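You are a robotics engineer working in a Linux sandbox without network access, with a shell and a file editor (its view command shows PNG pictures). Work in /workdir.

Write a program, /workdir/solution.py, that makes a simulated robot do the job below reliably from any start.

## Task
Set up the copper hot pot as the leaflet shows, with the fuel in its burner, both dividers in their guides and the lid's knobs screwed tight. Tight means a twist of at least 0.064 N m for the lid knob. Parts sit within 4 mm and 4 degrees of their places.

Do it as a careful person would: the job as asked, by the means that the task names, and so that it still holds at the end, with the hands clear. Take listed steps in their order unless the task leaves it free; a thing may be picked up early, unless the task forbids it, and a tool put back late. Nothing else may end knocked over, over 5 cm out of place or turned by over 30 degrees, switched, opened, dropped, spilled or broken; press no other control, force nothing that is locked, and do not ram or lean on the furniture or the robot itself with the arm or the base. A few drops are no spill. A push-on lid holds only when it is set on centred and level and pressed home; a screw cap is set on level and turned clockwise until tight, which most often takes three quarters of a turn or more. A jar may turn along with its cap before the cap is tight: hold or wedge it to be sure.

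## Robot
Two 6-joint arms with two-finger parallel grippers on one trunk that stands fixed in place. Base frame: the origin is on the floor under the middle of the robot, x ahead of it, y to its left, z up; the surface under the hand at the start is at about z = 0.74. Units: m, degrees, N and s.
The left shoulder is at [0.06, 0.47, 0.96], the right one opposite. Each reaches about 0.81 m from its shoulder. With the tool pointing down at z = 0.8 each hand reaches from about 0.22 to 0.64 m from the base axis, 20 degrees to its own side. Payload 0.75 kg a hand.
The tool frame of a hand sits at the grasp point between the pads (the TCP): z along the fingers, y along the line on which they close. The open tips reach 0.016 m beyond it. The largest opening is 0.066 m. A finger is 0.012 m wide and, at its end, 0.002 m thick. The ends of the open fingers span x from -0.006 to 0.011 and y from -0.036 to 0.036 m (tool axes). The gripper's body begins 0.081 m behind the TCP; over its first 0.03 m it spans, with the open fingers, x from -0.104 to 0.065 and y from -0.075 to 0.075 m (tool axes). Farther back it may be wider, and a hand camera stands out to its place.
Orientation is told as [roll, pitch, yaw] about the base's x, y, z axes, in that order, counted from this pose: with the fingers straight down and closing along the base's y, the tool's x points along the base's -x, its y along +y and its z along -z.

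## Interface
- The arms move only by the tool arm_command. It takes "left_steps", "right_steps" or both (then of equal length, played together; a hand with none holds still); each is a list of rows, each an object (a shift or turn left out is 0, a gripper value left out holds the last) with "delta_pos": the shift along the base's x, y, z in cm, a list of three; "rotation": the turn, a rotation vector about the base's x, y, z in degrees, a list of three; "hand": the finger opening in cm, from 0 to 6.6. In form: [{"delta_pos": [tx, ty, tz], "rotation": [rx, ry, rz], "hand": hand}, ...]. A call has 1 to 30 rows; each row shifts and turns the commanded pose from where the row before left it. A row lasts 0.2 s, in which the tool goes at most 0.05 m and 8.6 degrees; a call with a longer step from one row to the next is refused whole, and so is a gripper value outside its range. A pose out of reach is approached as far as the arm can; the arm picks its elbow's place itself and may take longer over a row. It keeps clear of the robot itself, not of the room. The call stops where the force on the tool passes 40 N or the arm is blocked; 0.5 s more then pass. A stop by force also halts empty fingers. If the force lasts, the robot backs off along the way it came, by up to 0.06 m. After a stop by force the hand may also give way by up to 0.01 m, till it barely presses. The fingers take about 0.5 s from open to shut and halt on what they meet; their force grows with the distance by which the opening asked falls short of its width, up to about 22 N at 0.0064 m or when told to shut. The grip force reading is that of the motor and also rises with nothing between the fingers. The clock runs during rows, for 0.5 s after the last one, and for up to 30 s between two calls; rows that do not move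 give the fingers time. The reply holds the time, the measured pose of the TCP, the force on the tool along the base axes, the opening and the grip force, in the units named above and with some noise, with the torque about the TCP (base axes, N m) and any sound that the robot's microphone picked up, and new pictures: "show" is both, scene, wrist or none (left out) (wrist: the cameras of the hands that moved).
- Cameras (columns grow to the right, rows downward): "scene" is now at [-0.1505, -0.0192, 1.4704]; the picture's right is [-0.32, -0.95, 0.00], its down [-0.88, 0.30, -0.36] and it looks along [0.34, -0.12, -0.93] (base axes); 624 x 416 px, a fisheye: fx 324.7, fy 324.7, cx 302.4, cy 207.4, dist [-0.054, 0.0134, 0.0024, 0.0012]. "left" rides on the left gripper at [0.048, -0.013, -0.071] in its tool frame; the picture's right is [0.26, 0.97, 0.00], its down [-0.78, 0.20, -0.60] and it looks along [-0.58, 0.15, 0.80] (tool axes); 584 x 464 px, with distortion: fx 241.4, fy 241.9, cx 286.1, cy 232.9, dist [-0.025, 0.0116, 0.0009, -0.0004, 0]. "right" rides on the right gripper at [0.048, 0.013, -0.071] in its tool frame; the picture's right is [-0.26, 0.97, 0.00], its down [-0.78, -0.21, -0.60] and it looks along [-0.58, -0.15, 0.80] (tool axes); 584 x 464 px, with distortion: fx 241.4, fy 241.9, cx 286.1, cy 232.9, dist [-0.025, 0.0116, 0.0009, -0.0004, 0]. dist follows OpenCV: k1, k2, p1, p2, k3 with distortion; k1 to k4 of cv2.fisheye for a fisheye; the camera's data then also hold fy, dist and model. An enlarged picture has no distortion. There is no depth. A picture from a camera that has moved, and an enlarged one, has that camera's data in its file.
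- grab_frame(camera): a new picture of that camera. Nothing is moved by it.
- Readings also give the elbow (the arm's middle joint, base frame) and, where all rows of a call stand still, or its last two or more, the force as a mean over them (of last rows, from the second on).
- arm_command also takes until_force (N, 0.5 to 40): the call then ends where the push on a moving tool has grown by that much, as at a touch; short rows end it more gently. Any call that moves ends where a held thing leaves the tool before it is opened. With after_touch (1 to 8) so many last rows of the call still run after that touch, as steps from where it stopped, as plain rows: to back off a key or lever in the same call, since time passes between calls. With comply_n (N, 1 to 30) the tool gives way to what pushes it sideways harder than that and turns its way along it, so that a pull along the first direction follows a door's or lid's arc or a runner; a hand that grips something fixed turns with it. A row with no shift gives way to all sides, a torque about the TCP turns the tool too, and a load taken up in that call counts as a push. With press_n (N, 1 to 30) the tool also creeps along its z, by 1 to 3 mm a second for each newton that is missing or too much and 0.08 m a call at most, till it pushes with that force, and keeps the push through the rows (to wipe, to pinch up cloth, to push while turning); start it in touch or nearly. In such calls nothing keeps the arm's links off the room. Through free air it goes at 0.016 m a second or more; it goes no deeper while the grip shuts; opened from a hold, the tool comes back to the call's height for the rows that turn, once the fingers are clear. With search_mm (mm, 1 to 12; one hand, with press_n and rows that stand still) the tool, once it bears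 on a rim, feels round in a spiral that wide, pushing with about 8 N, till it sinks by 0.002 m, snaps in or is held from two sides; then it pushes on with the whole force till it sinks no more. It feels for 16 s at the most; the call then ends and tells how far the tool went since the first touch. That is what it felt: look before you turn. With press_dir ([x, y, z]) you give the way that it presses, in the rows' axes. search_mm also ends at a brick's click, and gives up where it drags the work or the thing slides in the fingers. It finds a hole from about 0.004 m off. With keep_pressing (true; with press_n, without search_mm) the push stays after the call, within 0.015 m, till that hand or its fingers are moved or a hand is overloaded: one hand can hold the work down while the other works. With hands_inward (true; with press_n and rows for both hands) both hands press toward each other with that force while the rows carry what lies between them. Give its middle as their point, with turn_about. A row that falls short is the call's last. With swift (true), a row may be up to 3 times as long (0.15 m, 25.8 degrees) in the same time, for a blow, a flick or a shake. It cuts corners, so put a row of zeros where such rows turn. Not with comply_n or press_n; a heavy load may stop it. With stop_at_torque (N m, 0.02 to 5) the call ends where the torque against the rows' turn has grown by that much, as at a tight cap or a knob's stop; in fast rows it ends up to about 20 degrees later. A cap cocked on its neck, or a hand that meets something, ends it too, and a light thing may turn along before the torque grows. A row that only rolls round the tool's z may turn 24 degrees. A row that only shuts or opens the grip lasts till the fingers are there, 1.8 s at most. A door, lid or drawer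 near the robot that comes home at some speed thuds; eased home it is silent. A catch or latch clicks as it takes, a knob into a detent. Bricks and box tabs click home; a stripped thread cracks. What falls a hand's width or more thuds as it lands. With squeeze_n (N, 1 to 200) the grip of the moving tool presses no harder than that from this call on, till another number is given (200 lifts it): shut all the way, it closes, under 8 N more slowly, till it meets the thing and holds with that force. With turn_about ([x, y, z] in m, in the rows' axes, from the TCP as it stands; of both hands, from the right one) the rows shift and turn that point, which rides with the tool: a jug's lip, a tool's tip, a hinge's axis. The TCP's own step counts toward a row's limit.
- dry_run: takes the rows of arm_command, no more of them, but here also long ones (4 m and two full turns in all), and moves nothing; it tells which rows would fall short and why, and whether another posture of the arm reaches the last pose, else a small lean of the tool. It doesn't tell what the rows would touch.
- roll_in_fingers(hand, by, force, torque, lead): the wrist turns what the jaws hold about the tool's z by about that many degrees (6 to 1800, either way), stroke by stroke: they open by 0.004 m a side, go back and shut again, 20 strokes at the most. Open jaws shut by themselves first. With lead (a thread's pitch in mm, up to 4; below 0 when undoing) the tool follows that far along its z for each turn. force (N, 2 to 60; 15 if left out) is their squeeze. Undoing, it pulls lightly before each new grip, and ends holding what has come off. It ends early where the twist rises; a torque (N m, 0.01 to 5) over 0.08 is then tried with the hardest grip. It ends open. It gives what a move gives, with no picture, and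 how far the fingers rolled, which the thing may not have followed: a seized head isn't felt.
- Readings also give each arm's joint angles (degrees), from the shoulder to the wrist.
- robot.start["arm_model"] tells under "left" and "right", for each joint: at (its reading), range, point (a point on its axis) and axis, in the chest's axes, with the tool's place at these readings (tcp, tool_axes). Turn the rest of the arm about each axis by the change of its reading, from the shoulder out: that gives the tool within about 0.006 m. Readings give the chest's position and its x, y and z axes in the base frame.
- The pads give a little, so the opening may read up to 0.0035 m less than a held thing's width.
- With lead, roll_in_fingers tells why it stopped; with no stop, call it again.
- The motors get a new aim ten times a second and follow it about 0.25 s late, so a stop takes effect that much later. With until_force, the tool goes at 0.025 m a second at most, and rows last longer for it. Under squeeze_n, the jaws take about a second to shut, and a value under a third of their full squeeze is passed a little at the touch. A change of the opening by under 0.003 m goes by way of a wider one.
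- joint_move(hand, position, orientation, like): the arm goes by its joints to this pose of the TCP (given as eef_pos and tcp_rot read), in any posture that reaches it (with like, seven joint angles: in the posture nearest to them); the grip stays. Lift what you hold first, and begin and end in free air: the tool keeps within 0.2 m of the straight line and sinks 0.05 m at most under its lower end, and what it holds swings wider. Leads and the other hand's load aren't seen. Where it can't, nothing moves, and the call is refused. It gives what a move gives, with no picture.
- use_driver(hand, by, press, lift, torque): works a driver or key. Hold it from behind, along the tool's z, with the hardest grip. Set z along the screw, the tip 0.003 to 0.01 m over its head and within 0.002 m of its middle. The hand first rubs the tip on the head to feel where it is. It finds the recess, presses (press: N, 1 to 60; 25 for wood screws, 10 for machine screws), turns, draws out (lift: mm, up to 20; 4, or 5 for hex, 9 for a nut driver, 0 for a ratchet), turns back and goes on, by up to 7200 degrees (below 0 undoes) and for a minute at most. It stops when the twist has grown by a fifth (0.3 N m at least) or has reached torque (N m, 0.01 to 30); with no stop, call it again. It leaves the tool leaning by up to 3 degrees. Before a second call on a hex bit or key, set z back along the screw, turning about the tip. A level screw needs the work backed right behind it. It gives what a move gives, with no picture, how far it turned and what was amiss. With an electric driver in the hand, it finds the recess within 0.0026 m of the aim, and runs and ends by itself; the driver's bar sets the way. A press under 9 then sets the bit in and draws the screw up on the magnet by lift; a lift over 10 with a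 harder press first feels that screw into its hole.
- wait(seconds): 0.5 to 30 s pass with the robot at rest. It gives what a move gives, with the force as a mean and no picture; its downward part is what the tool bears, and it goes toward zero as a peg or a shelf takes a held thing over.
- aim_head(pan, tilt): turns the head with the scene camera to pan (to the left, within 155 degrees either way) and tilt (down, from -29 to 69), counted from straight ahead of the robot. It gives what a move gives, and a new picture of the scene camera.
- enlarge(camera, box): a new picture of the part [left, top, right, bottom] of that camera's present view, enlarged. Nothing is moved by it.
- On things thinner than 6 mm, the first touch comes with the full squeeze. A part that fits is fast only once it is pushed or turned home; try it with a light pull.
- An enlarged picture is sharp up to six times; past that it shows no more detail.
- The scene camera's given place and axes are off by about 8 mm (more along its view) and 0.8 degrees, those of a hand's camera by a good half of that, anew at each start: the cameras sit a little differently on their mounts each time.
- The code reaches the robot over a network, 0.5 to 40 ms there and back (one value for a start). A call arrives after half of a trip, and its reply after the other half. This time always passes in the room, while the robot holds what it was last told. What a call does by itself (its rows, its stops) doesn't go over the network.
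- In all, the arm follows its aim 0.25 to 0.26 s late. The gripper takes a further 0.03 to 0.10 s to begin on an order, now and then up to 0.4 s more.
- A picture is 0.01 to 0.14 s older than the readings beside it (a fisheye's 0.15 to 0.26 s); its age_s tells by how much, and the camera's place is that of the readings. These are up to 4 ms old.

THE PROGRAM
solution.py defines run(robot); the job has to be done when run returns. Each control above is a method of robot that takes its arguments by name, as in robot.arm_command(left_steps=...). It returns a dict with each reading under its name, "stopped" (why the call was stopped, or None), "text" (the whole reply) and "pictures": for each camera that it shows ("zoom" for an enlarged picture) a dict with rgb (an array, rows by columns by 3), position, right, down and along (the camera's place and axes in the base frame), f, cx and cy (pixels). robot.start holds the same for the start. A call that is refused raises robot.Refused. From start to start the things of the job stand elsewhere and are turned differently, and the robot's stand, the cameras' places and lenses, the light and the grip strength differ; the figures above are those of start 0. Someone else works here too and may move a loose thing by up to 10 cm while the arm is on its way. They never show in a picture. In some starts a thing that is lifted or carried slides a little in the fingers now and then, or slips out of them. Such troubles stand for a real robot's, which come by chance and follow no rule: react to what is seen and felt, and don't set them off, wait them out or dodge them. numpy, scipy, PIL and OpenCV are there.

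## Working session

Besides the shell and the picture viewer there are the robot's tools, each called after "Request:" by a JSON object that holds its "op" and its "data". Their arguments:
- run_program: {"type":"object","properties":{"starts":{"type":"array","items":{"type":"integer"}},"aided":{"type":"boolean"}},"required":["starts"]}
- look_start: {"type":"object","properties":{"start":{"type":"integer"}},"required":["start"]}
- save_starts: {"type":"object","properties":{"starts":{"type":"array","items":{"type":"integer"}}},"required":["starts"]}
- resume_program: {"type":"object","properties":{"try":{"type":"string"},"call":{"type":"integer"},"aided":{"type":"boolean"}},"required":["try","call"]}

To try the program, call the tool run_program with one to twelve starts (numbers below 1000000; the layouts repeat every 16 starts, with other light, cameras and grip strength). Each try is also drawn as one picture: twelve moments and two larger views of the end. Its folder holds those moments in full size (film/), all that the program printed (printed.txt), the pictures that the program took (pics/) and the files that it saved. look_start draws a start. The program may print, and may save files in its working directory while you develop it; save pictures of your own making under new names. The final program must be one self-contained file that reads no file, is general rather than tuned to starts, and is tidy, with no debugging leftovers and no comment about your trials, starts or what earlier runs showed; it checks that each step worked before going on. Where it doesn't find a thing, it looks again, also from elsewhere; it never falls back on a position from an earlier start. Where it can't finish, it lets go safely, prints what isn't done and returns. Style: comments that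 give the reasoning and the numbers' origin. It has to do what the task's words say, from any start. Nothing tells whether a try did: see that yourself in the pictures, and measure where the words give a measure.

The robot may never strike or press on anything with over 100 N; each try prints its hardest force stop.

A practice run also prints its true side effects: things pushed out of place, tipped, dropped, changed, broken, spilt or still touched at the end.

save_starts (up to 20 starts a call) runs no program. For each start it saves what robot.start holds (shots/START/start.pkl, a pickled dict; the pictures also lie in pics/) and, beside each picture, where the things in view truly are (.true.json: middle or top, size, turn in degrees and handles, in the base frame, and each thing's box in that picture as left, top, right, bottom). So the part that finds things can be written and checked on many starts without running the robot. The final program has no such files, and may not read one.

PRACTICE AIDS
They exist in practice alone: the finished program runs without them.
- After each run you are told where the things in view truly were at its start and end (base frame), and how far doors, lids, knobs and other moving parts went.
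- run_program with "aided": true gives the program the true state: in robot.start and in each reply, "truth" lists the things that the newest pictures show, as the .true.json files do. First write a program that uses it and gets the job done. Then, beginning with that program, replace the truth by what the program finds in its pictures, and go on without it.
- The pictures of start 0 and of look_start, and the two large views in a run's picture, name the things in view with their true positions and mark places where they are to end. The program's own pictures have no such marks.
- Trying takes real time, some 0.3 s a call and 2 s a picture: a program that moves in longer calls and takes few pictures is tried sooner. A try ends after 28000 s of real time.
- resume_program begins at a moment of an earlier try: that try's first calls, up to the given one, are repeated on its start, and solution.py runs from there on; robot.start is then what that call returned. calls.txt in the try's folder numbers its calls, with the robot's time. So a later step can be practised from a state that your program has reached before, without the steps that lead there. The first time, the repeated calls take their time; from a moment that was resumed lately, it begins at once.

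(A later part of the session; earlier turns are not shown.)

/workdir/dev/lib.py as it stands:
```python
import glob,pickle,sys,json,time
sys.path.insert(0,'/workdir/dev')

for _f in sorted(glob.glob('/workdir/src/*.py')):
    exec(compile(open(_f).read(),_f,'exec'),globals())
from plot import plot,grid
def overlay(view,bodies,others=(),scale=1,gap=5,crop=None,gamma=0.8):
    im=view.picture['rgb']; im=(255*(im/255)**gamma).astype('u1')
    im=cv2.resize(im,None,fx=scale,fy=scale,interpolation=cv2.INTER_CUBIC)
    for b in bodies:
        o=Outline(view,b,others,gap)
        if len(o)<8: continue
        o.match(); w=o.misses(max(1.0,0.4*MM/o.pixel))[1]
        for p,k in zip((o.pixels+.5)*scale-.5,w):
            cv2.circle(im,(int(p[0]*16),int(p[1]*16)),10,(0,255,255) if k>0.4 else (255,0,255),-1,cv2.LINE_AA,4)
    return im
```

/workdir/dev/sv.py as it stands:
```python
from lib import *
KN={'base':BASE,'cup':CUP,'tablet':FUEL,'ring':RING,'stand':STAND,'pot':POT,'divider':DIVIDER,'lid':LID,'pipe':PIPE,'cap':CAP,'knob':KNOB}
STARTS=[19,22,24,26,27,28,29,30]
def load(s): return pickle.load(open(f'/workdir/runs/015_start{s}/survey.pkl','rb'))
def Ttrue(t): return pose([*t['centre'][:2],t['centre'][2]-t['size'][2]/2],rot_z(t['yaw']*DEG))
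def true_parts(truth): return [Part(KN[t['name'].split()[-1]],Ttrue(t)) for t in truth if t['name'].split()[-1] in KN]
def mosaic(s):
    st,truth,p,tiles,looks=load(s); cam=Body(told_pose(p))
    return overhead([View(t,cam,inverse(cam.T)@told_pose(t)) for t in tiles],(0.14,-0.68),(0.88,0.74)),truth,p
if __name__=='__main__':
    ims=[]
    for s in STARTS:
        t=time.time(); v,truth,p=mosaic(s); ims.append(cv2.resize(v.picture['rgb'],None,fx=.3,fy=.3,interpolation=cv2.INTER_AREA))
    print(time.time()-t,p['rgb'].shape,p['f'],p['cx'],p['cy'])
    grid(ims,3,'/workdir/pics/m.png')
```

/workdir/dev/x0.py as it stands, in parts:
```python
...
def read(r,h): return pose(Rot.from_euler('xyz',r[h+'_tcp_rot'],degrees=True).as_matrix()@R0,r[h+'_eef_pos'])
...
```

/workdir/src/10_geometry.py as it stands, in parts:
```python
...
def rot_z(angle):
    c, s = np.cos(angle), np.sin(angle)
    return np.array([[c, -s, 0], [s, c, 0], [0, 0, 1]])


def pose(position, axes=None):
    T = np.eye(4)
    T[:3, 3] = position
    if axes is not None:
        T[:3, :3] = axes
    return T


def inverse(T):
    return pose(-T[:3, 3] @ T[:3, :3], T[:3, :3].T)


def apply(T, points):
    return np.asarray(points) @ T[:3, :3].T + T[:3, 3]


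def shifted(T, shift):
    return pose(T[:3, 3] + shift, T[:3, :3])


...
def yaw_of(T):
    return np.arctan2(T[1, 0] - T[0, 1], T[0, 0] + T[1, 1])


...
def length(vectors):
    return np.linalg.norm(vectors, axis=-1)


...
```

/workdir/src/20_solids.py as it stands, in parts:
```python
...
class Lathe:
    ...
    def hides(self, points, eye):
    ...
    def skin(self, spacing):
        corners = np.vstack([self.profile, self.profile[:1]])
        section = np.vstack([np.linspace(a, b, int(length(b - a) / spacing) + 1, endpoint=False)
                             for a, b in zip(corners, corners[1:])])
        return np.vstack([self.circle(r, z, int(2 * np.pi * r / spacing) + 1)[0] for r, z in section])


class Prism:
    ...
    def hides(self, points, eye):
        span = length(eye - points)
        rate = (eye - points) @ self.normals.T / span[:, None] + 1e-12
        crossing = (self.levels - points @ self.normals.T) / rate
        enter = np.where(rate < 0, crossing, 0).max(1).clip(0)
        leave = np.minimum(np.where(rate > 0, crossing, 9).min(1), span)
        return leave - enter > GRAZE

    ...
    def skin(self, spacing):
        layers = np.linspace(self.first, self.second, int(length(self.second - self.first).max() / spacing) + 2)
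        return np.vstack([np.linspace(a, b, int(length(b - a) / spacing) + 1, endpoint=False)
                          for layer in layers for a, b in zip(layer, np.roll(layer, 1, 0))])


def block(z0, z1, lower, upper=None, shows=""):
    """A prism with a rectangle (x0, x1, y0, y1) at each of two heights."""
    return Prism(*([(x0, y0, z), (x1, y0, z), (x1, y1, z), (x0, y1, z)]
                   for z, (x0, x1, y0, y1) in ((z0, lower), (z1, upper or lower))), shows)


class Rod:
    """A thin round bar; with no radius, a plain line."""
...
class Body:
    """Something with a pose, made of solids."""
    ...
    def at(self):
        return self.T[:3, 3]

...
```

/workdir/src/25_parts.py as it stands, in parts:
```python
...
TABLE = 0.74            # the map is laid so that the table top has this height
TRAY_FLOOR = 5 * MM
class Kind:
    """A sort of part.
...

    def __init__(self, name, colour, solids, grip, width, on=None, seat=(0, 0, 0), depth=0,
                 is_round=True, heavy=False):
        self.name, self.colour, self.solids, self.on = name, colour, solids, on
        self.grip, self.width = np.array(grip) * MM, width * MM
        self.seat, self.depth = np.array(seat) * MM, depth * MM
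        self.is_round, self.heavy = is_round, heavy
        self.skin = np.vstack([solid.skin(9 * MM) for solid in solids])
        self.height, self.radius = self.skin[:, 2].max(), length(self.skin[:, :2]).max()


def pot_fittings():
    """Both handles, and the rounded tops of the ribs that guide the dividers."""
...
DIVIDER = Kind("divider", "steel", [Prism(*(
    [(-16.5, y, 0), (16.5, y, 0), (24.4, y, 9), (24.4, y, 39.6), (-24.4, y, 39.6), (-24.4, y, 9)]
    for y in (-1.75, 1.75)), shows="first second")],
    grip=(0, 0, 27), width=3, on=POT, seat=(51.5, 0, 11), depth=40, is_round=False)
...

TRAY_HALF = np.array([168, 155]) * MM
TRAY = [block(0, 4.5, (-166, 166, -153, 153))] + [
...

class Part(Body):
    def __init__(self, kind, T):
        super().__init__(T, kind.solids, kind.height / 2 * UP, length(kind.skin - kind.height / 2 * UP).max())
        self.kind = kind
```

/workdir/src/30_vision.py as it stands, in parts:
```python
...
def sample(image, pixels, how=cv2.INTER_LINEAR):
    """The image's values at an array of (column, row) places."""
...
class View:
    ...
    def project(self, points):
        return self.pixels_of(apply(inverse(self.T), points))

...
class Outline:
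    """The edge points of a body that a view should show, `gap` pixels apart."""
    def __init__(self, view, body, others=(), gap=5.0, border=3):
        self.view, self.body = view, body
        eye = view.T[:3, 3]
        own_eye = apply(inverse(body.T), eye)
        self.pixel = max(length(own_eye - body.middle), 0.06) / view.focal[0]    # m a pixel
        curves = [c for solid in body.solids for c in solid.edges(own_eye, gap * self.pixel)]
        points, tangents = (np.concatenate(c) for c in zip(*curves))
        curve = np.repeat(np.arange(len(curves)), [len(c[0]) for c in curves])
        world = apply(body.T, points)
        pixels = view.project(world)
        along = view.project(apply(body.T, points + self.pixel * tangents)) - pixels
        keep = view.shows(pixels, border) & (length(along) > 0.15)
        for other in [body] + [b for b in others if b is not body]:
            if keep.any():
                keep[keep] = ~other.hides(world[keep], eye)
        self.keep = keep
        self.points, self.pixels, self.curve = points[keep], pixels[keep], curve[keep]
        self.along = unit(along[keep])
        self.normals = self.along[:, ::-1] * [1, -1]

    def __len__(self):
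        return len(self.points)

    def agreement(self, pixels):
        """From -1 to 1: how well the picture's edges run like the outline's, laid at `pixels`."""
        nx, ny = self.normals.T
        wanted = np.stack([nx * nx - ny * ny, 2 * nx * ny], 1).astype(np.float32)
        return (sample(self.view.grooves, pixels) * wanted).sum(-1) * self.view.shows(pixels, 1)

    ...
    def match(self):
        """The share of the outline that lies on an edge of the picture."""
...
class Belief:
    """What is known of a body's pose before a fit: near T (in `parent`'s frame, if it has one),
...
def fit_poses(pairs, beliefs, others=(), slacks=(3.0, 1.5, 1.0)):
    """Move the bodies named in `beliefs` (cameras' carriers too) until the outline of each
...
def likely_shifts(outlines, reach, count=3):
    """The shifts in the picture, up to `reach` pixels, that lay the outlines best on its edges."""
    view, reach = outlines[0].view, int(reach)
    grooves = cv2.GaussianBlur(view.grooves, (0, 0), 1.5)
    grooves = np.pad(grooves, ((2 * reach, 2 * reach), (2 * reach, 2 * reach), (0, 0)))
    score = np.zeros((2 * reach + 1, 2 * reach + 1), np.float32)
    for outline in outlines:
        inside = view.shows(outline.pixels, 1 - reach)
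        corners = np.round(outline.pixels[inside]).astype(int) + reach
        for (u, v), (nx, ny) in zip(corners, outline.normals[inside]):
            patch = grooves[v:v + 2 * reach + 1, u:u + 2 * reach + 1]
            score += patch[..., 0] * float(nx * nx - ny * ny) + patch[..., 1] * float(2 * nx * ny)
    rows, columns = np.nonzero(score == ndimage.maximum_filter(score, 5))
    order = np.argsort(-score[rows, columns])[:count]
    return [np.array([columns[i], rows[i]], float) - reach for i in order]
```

View /workdir/pics/m.png

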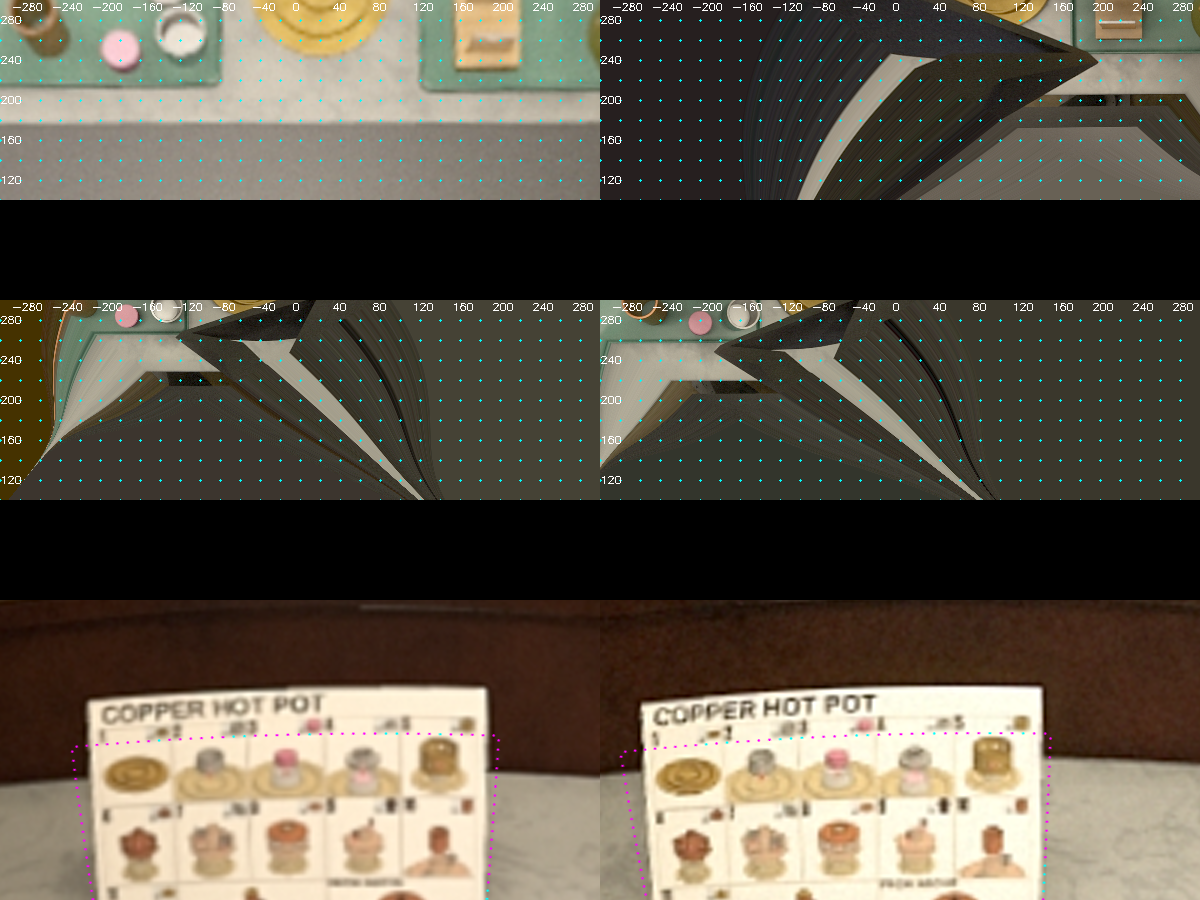

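```bash
cd /workdir && python3 - <<'E'
s=open('src/25_parts.py').read()
a=s.index('TRAY_HALF ='); b=s.index('class Part')
s=s[:a]+'''def tray_rim():
    for s in (-1, 1):
        yield block(0, 11, (163 * s, 167 * s, -154, 154))
        yield block(0, 11, (-167, 167, 150 * s, 154 * s))
        yield Rod((167.7 * s, -145, 11.5), (167.7 * s, 145, 11.5))
        yield Rod((-158, 154.7 * s, 11.5), (158, 154.7 * s, 11.5))


TRAY_HALF = np.array([168, 155]) * MM
TRAY = Kind("tray", "green", [block(0, 4.5, (-166, 166, -153, 153)), *tray_rim()], is_round=False)
RACK = Kind("divider rack", "wood", [block(0, 12, (-35, 35, -45, 45), shows="second")], is_round=False)
RACK_SLOTS = [pose([x * MM, 0, 0], rot_z(90 * DEG)) for x in (-28, 28)]
LEAFLET = Kind("leaflet", "paper", [
    block(0, 265, (0, 193, -209, 209), (187, 193, -209, 209)), Rod((-1, -210, 3), (-1, 210, 3)),
    Rod((-1, -210, 3), (92, -210, 134)), Rod((-1, 210, 3), (92, 210, 134))], is_round=False)
PLATE = Body(np.eye(4), [block(805, 835, (-300, 178, -620, 620))], span=9)    # that the arms stand on


'''+s[b:]
s=s.replace("solids, grip, width, on=None","solids, grip=(0, 0, 0), width=0, on=None").replace("CAP)\n\ndef tray_rim","CAP)\n\n\ndef tray_rim")
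s=s.replace('''        self.height, self.radius = self.skin[:, 2].max(), length(self.skin[:, :2]).max()
''','''        self.height, self.radius = self.skin[:, 2].max(), length(self.skin[:, :2]).max()
        self.middle = self.height / 2 * UP
        self.span = length(self.skin - self.middle).max() + 3 * MM
''').replace("kind.height / 2 * UP, length(kind.skin - kind.height / 2 * UP).max())","kind.middle, kind.span)")
open('src/25_parts.py','w').write(s)
s=open('src/20_solids.py').read()
s=s.replace('''        layers = np.linspace(self.first, self.second, int(length(self.second - self.first).max() / spacing) + 2)
        return''','''        ends = [np.tile(self.first.mean(0), (len(self.first), 1)), self.first,
                self.second, np.tile(self.second.mean(0), (len(self.first), 1))]
        layers = np.vstack([np.linspace(a, b, int(length(b - a).max() / spacing) + 1, endpoint=False)
                            for a, b in zip(ends, ends[1:])])
        return''')
open('src/20_solids.py','w').write(s)
E
cat >> src/35_finding.py <<'E'


def materials(view):
    """For each material, how much each pixel looks like it (0 to 1).

    Colours are taken as log ratios against the grey table, which cancels the light's cast;
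    the figures are the medians measured on the parts.
    """
    red, green, blue = np.log(view.image + 4).transpose(2, 0, 1)
    warm, yellow, light = red - green, green - blue, np.maximum(red, green)
    grey = (np.abs(warm - 0.08) < 0.2) & (np.abs(yellow - 0.15) < 0.25) & (light > np.median(light) - 0.4)
    warm, yellow, light = (c - np.median(c[grey] if grey.any() else c) for c in (warm, yellow, light))

    def within(value, low, high, fade=0.06):
        return np.clip(np.minimum(value - low, high - value) / fade + 0.5, 0, 1)

    return {"green": within(warm, -0.9, -0.22) * within(yellow, -0.1, 0.32),
            "brass": within(warm, -0.25, 0.42) * within(yellow, 0.6, 3),
            "copper": within(warm, 0.12, 2) * within(yellow - warm, -0.6, 0.45) * within(yellow, 0.27, 2),
            "wood": within(warm, 0.12, 0.38) * within(yellow, 0.25, 0.58),
            "pink": within(warm, 0.15, 2) * within(yellow, -2, -0.05),
            "steel": within(warm, -0.45, 0.15) * within(yellow + 0.3 * warm, -0.12, 0.12) * within(light, -0.8, 3),
            "black": within(light, -9, -0.5, 0.2) * within(yellow, -0.15, 0.35),
            "paper": within(warm, -0.1, 0.15) * within(yellow, -0.1, 0.2) * within(light, 0.2, 3, 0.2),
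            "marble": within(warm, -0.08, 0.08) * within(yellow, -0.09, 0.09) * within(light, -0.75, 3)}


def resting(kind, axes, place):
    """The pose of a part with these axes whose middle is over `place` and that rests on its height."""
    T = pose(place - axes @ kind.middle, axes)
    T[2, 3] = place[2] - (kind.skin @ axes[2]).min()
    return T


def overlap(a, b):
    """How deep one part's pose reaches into the other's; they are taken as filled up."""
    if length(a.centre - b.centre) > a.span + b.span:
        return 0.0
    depths = []
    for one, other in ((a, b), (b, a)):
        points = apply(inverse(other.T) @ one.T, np.vstack([one.kind.skin, one.middle]))
        radius = other.kind.solids[0].profile[:, 0].max() if isinstance(other.solids[0], Lathe) else 0
        depths.append(np.minimum(radius - length(points[:, :2]),
                                 other.kind.height / 2 - np.abs(points[:, 2] - other.kind.height / 2)).max())
    return max(depths)


class Finder:
    """Searches an overhead view for things."""

    def __init__(self, view):
        self.view, self.materials, self.blurred = view, materials(view), {}
        self.pixel = (view.T[2, 3] - TABLE) / view.focal[0]

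    def surface(self, part, others=(), count=60):
        points = apply(part.T, part.kind.skin[::len(part.kind.skin) // (3 * count) + 1])
        for body in [part] + [b for b in others if b is not part]:
            points = points[~body.hides(points, self.view.T[:3, 3])]
        return points

    def colour_share(self, part, others=()):
        pixels = self.view.project(self.surface(part, others))
        return float(sample(self.materials[part.kind.colour], pixels).mean()) if len(pixels) > 4 else 0.0

    def slid(self, points, shifts):
        pixels = self.view.project(points + np.vstack([np.zeros(3), MM * np.eye(3)[:2]])[:, None])
        return pixels[0] + np.tensordot(shifts[:, :2] / MM, pixels[1:] - pixels[0], 1)

    def guesses(self, kind, turns, cells, cell, step=3 * MM, count=6):
        """The likeliest poses: slide the outline and the colour over each cell, in each turn."""
        if step not in self.blurred:
            self.blurred[step] = cv2.GaussianBlur(self.view.grooves, (0, 0), 0.4 * step / self.pixel)
        line = np.arange(-cell / 2, cell / 2, step)
        shifts = np.array([(x, y, 0) for x in line for y in line])
        colour, found = self.materials[kind.colour], []
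        for place in cells:
            under = place + kind.skin[::len(kind.skin) // 12] * [1, 1, 0.5]
            if sample(colour, self.slid(under, shifts[::7])).mean(1).max() < 0.2:
                continue
            for axes in turns:
                part = Part(kind, resting(kind, axes, place))
                outline = Outline(self.view, part, gap=max(3, 0.2 * kind.radius / self.pixel), border=-cell / self.pixel)
                if len(outline) < 8:
                    continue
                edges = sample(self.blurred[step], self.slid(apply(part.T, outline.points), shifts))
                score = (edges.reshape(len(shifts), -1) @ outline.grooves.ravel() / len(outline)
                         * sample(colour, self.slid(self.surface(part, count=25), shifts)).mean(1))
                found.append((score.max(), shifted(part.T, shifts[score.argmax()])))
        found.sort(key=lambda entry: -entry[0])
        return [Part(kind, T) for _, T in found[:count]]

    def turn_to_fit(self, part):
        """Find the turn of the pot by its handles and guides, or of the lid by its studs."""
        shell = Body(part.T, part.solids[:1], part.middle, part.span)

        def score(T):
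            outline = Outline(self.view, Body(T, part.solids[1:]), [shell], gap=2)
            if not len(outline):
                return 0.0
            plain = sample(self.materials["copper"], outline.pixels)
            return outline.agreement(outline.pixels) @ (1.3 - plain)

        part.T = max((part.T @ pose(0, rot_z(a)) for a in np.arange(0, np.pi, DEG)), key=score)

    def refine(self, part, others, slacks=(4, 2.5, 1.5), tilt=1.5):
        """Fit a guess to the picture; tells how well it fits then, from 0 to 1."""
        pairs = [(self.view, part)]
        fit_poses(pairs, [Belief(part, np.array([8, 8, tilt]), np.array([tilt, tilt, 5]))], others, slacks)
        outline = Outline(self.view, part, others, gap=3)
        seen = len(outline) / max(len(Outline(self.view, part, gap=3, border=-999)), 1)
        return outline.match() * min(1, self.colour_share(part, others) / 0.6) * min(1, 0.4 + 1.5 * seen)
E
python3 - <<'E'
s=open('/workdir/src/30_vision.py').read()
s=s.replace('''        self.normals = self.along[:, ::-1] * [1, -1]
''','''        self.normals = self.along[:, ::-1] * [1, -1]
        nx, ny = self.normals.T
        self.grooves = np.stack([nx * nx - ny * ny, 2 * nx * ny], 1).astype(np.float32)
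''').replace('''        nx, ny = self.normals.T
        wanted = np.stack([nx * nx - ny * ny, 2 * nx * ny], 1).astype(np.float32)
        return (sample(self.view.grooves, pixels) * wanted)''','''        return (sample(self.view.grooves, pixels) * self.grooves)''')
s=s.replace("for (u, v), (nx, ny) in zip(corners, outline.normals[inside]):","for (u, v), groove in zip(corners, outline.grooves[inside]):").replace("patch[..., 0] * float(nx * nx - ny * ny) + patch[..., 1] * float(2 * nx * ny)","patch[..., 0] * groove[0] + patch[..., 1] * groove[1]")
open('/workdir/src/30_vision.py','w').write(s)
E
cat > dev/t_find.py <<'E'
from sv import *
cams=pickle.load(open('cams015.pkl','rb'))
for s in STARTS[:int(sys.argv[1])]:
    v,truth,p=mosaic(s); v.carrier.T=cams[s]; t0=time.time(); F=Finder(v); B=true_parts(truth)
    grid_=lambda c,x0=.2,x1=.8:[np.array([x,y,TABLE]) for x in np.arange(x0+c/2,x1,c) for y in np.arange(-.62+c/2,.68,c)]
    g=F.guesses(TRAY,[rot_z(a*DEG) for a in range(-12,13,4)],grid_(.2),.2,10*MM,8); TR=[]
    for b in g:
        if all(length(b.at-o.at)>.2 for o in TR): m=F.refine(b,[],(14,8,4,2)); TR.append(b); print(s,'tray %.2f'%m,b.at.round(3),round(yaw_of(b.T)/DEG,1),end='; ')
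    g=F.guesses(LEAFLET,[rot_z(a*DEG) for a in range(-16,17,2)],grid_(.2,.5,.9),.2,6*MM,2); print('leaf',[(round(F.refine(b,[],(8,4,2)),2),b.at[:2].round(3),round(yaw_of(b.T)/DEG)) for b in g],'%.1fs'%(time.time()-t0))
    cells=grid_(.07)
    for c in cells: c[2]+=TRAY_FLOOR*any((np.abs(apply(inverse(t.T),c)[:2])<TRAY_HALF).all() for t in TR)
    out=''
    for k in list(KN.values())+[RACK]:
        if k is DIVIDER: continue
        g=F.guesses(k,[max(TR,key=lambda t:t.at[1]).T[:3,:3]],cells,.07); r=[(F.refine(b,[PLATE]),min([length(b.at-o.at) for o in B if o.kind is k]+[9])) for b in g]
        out+=k.name.split()[-1]+' '+','.join('%d:%.2f'%(i,m) for i,(m,d) in enumerate(r) if d<.003)+'|%.2f '%max([m for m,d in r if d>.02]+[0])
    print('   ',out,'%.1fs'%(time.time()-t0))
E
cd dev && python3 t_find.py 8
```

```text
19 tray 0.88 [ 0.422 -0.24   0.738] 0.6; 19 tray 0.75 [0.402 0.34  0.74 ] -5.0; leaf [(0.8, array([0.635, 0.066]), 5), (0.68, array([0.646, 0.061]), 7)] 1.0s
    base 0:0.68,1:0.67|0.16 cup 0:0.78,1:0.78|0.24 tablet 0:0.88|0.04 ring 0:0.90|0.31 stand 1:0.80|0.33 pot |0.23 lid 0:0.81|0.24 pipe 0:0.61,5:0.61|0.29 cap 0:0.87|0.53 knob 0:0.78,1:0.77,2:0.78|0.40 rack |0.59  5.2s
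22 tray 0.58 [ 0.517 -0.237  0.747] 0.9; 22 tray 0.77 [0.501 0.305 0.735] 8.9; leaf [(0.88, array([ 0.719, -0.011]), 6), (0.87, array([ 0.719, -0.011]), 6)] 0.8s
    base 0:0.64,1:0.64|0.16 cup 0:0.60|0.19 tablet 0:0.71,1:0.72|0.06 ring 0:0.89|0.13 stand 0:0.79,5:0.79|0.34 pot 0:0.63|0.21 lid 0:0.74|0.23 pipe 0:0.82|0.30 cap 0:0.86|0.54 knob 0:0.75,1:0.76|0.38 rack |0.53  4.0s
24 tray 0.81 [ 0.475 -0.191  0.735] 0.8; 24 tray 0.60 [0.452 0.378 0.737] 1.7; leaf [(0.71, array([0.663, 0.046]), 1), (0.69, array([0.671, 0.039]), 7)] 0.8s
    base 0:0.64,1:0.64|0.12 cup 0:0.73,1:0.73|0.26 tablet 0:0.80|0.01 ring 0:0.85,1:0.85,3:0.85|0.28 stand 0:0.71,5:0.71|0.33 pot 0:0.56|0.15 lid 0:0.68,2:0.69|0.22 pipe 0:0.51,2:0.50|0.21 cap 0:0.79|0.49 knob 0:0.74,1:0.59|0.42 rack |0.57  3.9s
26 tray 0.86 [ 0.422 -0.24   0.738] 0.6; 26 tray 0.63 [0.406 0.322 0.738] -2.6; leaf [(0.68, array([0.635, 0.061]), 1), (0.68, array([0.635, 0.061]), 1)] 0.8s
    base 0:0.64|0.15 cup 0:0.75,1:0.75|0.25 tablet 0:0.83|0.01 ring 0:0.88|0.22 stand 0:0.79|0.27 pot 0:0.52|0.22 lid 0:0.77|0.16 pipe 0:0.78,4:0.57|0.22 cap 0:0.87,1:0.87|0.53 knob 0:0.70,1:0.71,2:0.71|0.39 rack |0.58  3.6s
27 tray 0.95 [ 0.513 -0.14   0.734] -0.3; 27 tray 0.52 [0.508 0.426 0.74 ] -1.8; leaf [(0.5, array([0.741, 0.132]), 1), (0.49, array([0.741, 0.132]), 1)] 1.0s
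    base 0:0.67,1:0.67|0.16 cup 0:0.65|0.20 tablet 0:0.80|0.02 ring 0:0.89|0.24 stand 0:0.77,5:0.77|0.38 pot 0:0.56|0.16 lid 0:0.76,2:0.50|0.23 pipe 0:0.73|0.46 cap 0:0.82,3:0.82|0.53 knob 0:0.70,1:0.74|0.44 rack |0.59  5.4s
28 tray 0.78 [ 0.426 -0.141  0.733] 0.8; 28 tray 0.69 [0.406 0.433 0.739] 2.8; leaf [(0.63, array([0.615, 0.129]), 1), (0.54, array([0.625, 0.127]), 0)] 1.0s
    base 0:0.63|0.14 cup 0:0.74|0.24 tablet 0:0.81|0.02 ring 0:0.87,1:0.87|0.24 stand 0:0.69|0.33 pot 0:0.56,1:0.56,2:0.56,3:0.56|0.19 lid 0:0.72,3:0.72|0.21 pipe 0:0.71|0.24 cap 0:0.80|0.50 knob 0:0.72,1:0.78|0.32 rack |0.55  4.3s
29 tray 0.80 [ 0.492 -0.258  0.737] 5.7; 29 tray 0.62 [0.5   0.34  0.739] -7.0; leaf [(0.79, array([0.736, 0.078]), -4), (0.97, array([0.732, 0.078]), 2)] 0.8s
    base 0:0.60|0.12 cup 0:0.63|0.26 tablet 0:0.74,1:0.74|0.02 ring 0:0.88|0.23 stand 3:0.75|0.37 pot 0:0.57|0.20 lid 0:0.72|0.22 pipe 0:0.68|0.34 cap 0:0.83|0.50 knob 0:0.73,1:0.74|0.27 rack |0.51  3.9s
30 tray 0.85 [ 0.475 -0.191  0.735] 0.8; 30 tray 0.70 [0.438 0.346 0.741] 1.6; leaf [(0.54, array([0.686, 0.053]), -9), (0.73, array([0.681, 0.054]), -6)] 0.7s
    base 0:0.64,1:0.64,2:0.63,3:0.65|0.16 cup 0:0.74|0.26 tablet 0:0.82|0.00 ring 0:0.89,2:0.90|0.29 stand 0:0.75,3:0.74|0.38 pot 0:0.68|0.16 lid 0:0.80,2:0.78|0.23 pipe 0:0.77|0.25 cap 0:0.87|0.53 knob 0:0.79,1:0.72|0.30 rack |0.54  3.9s
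```

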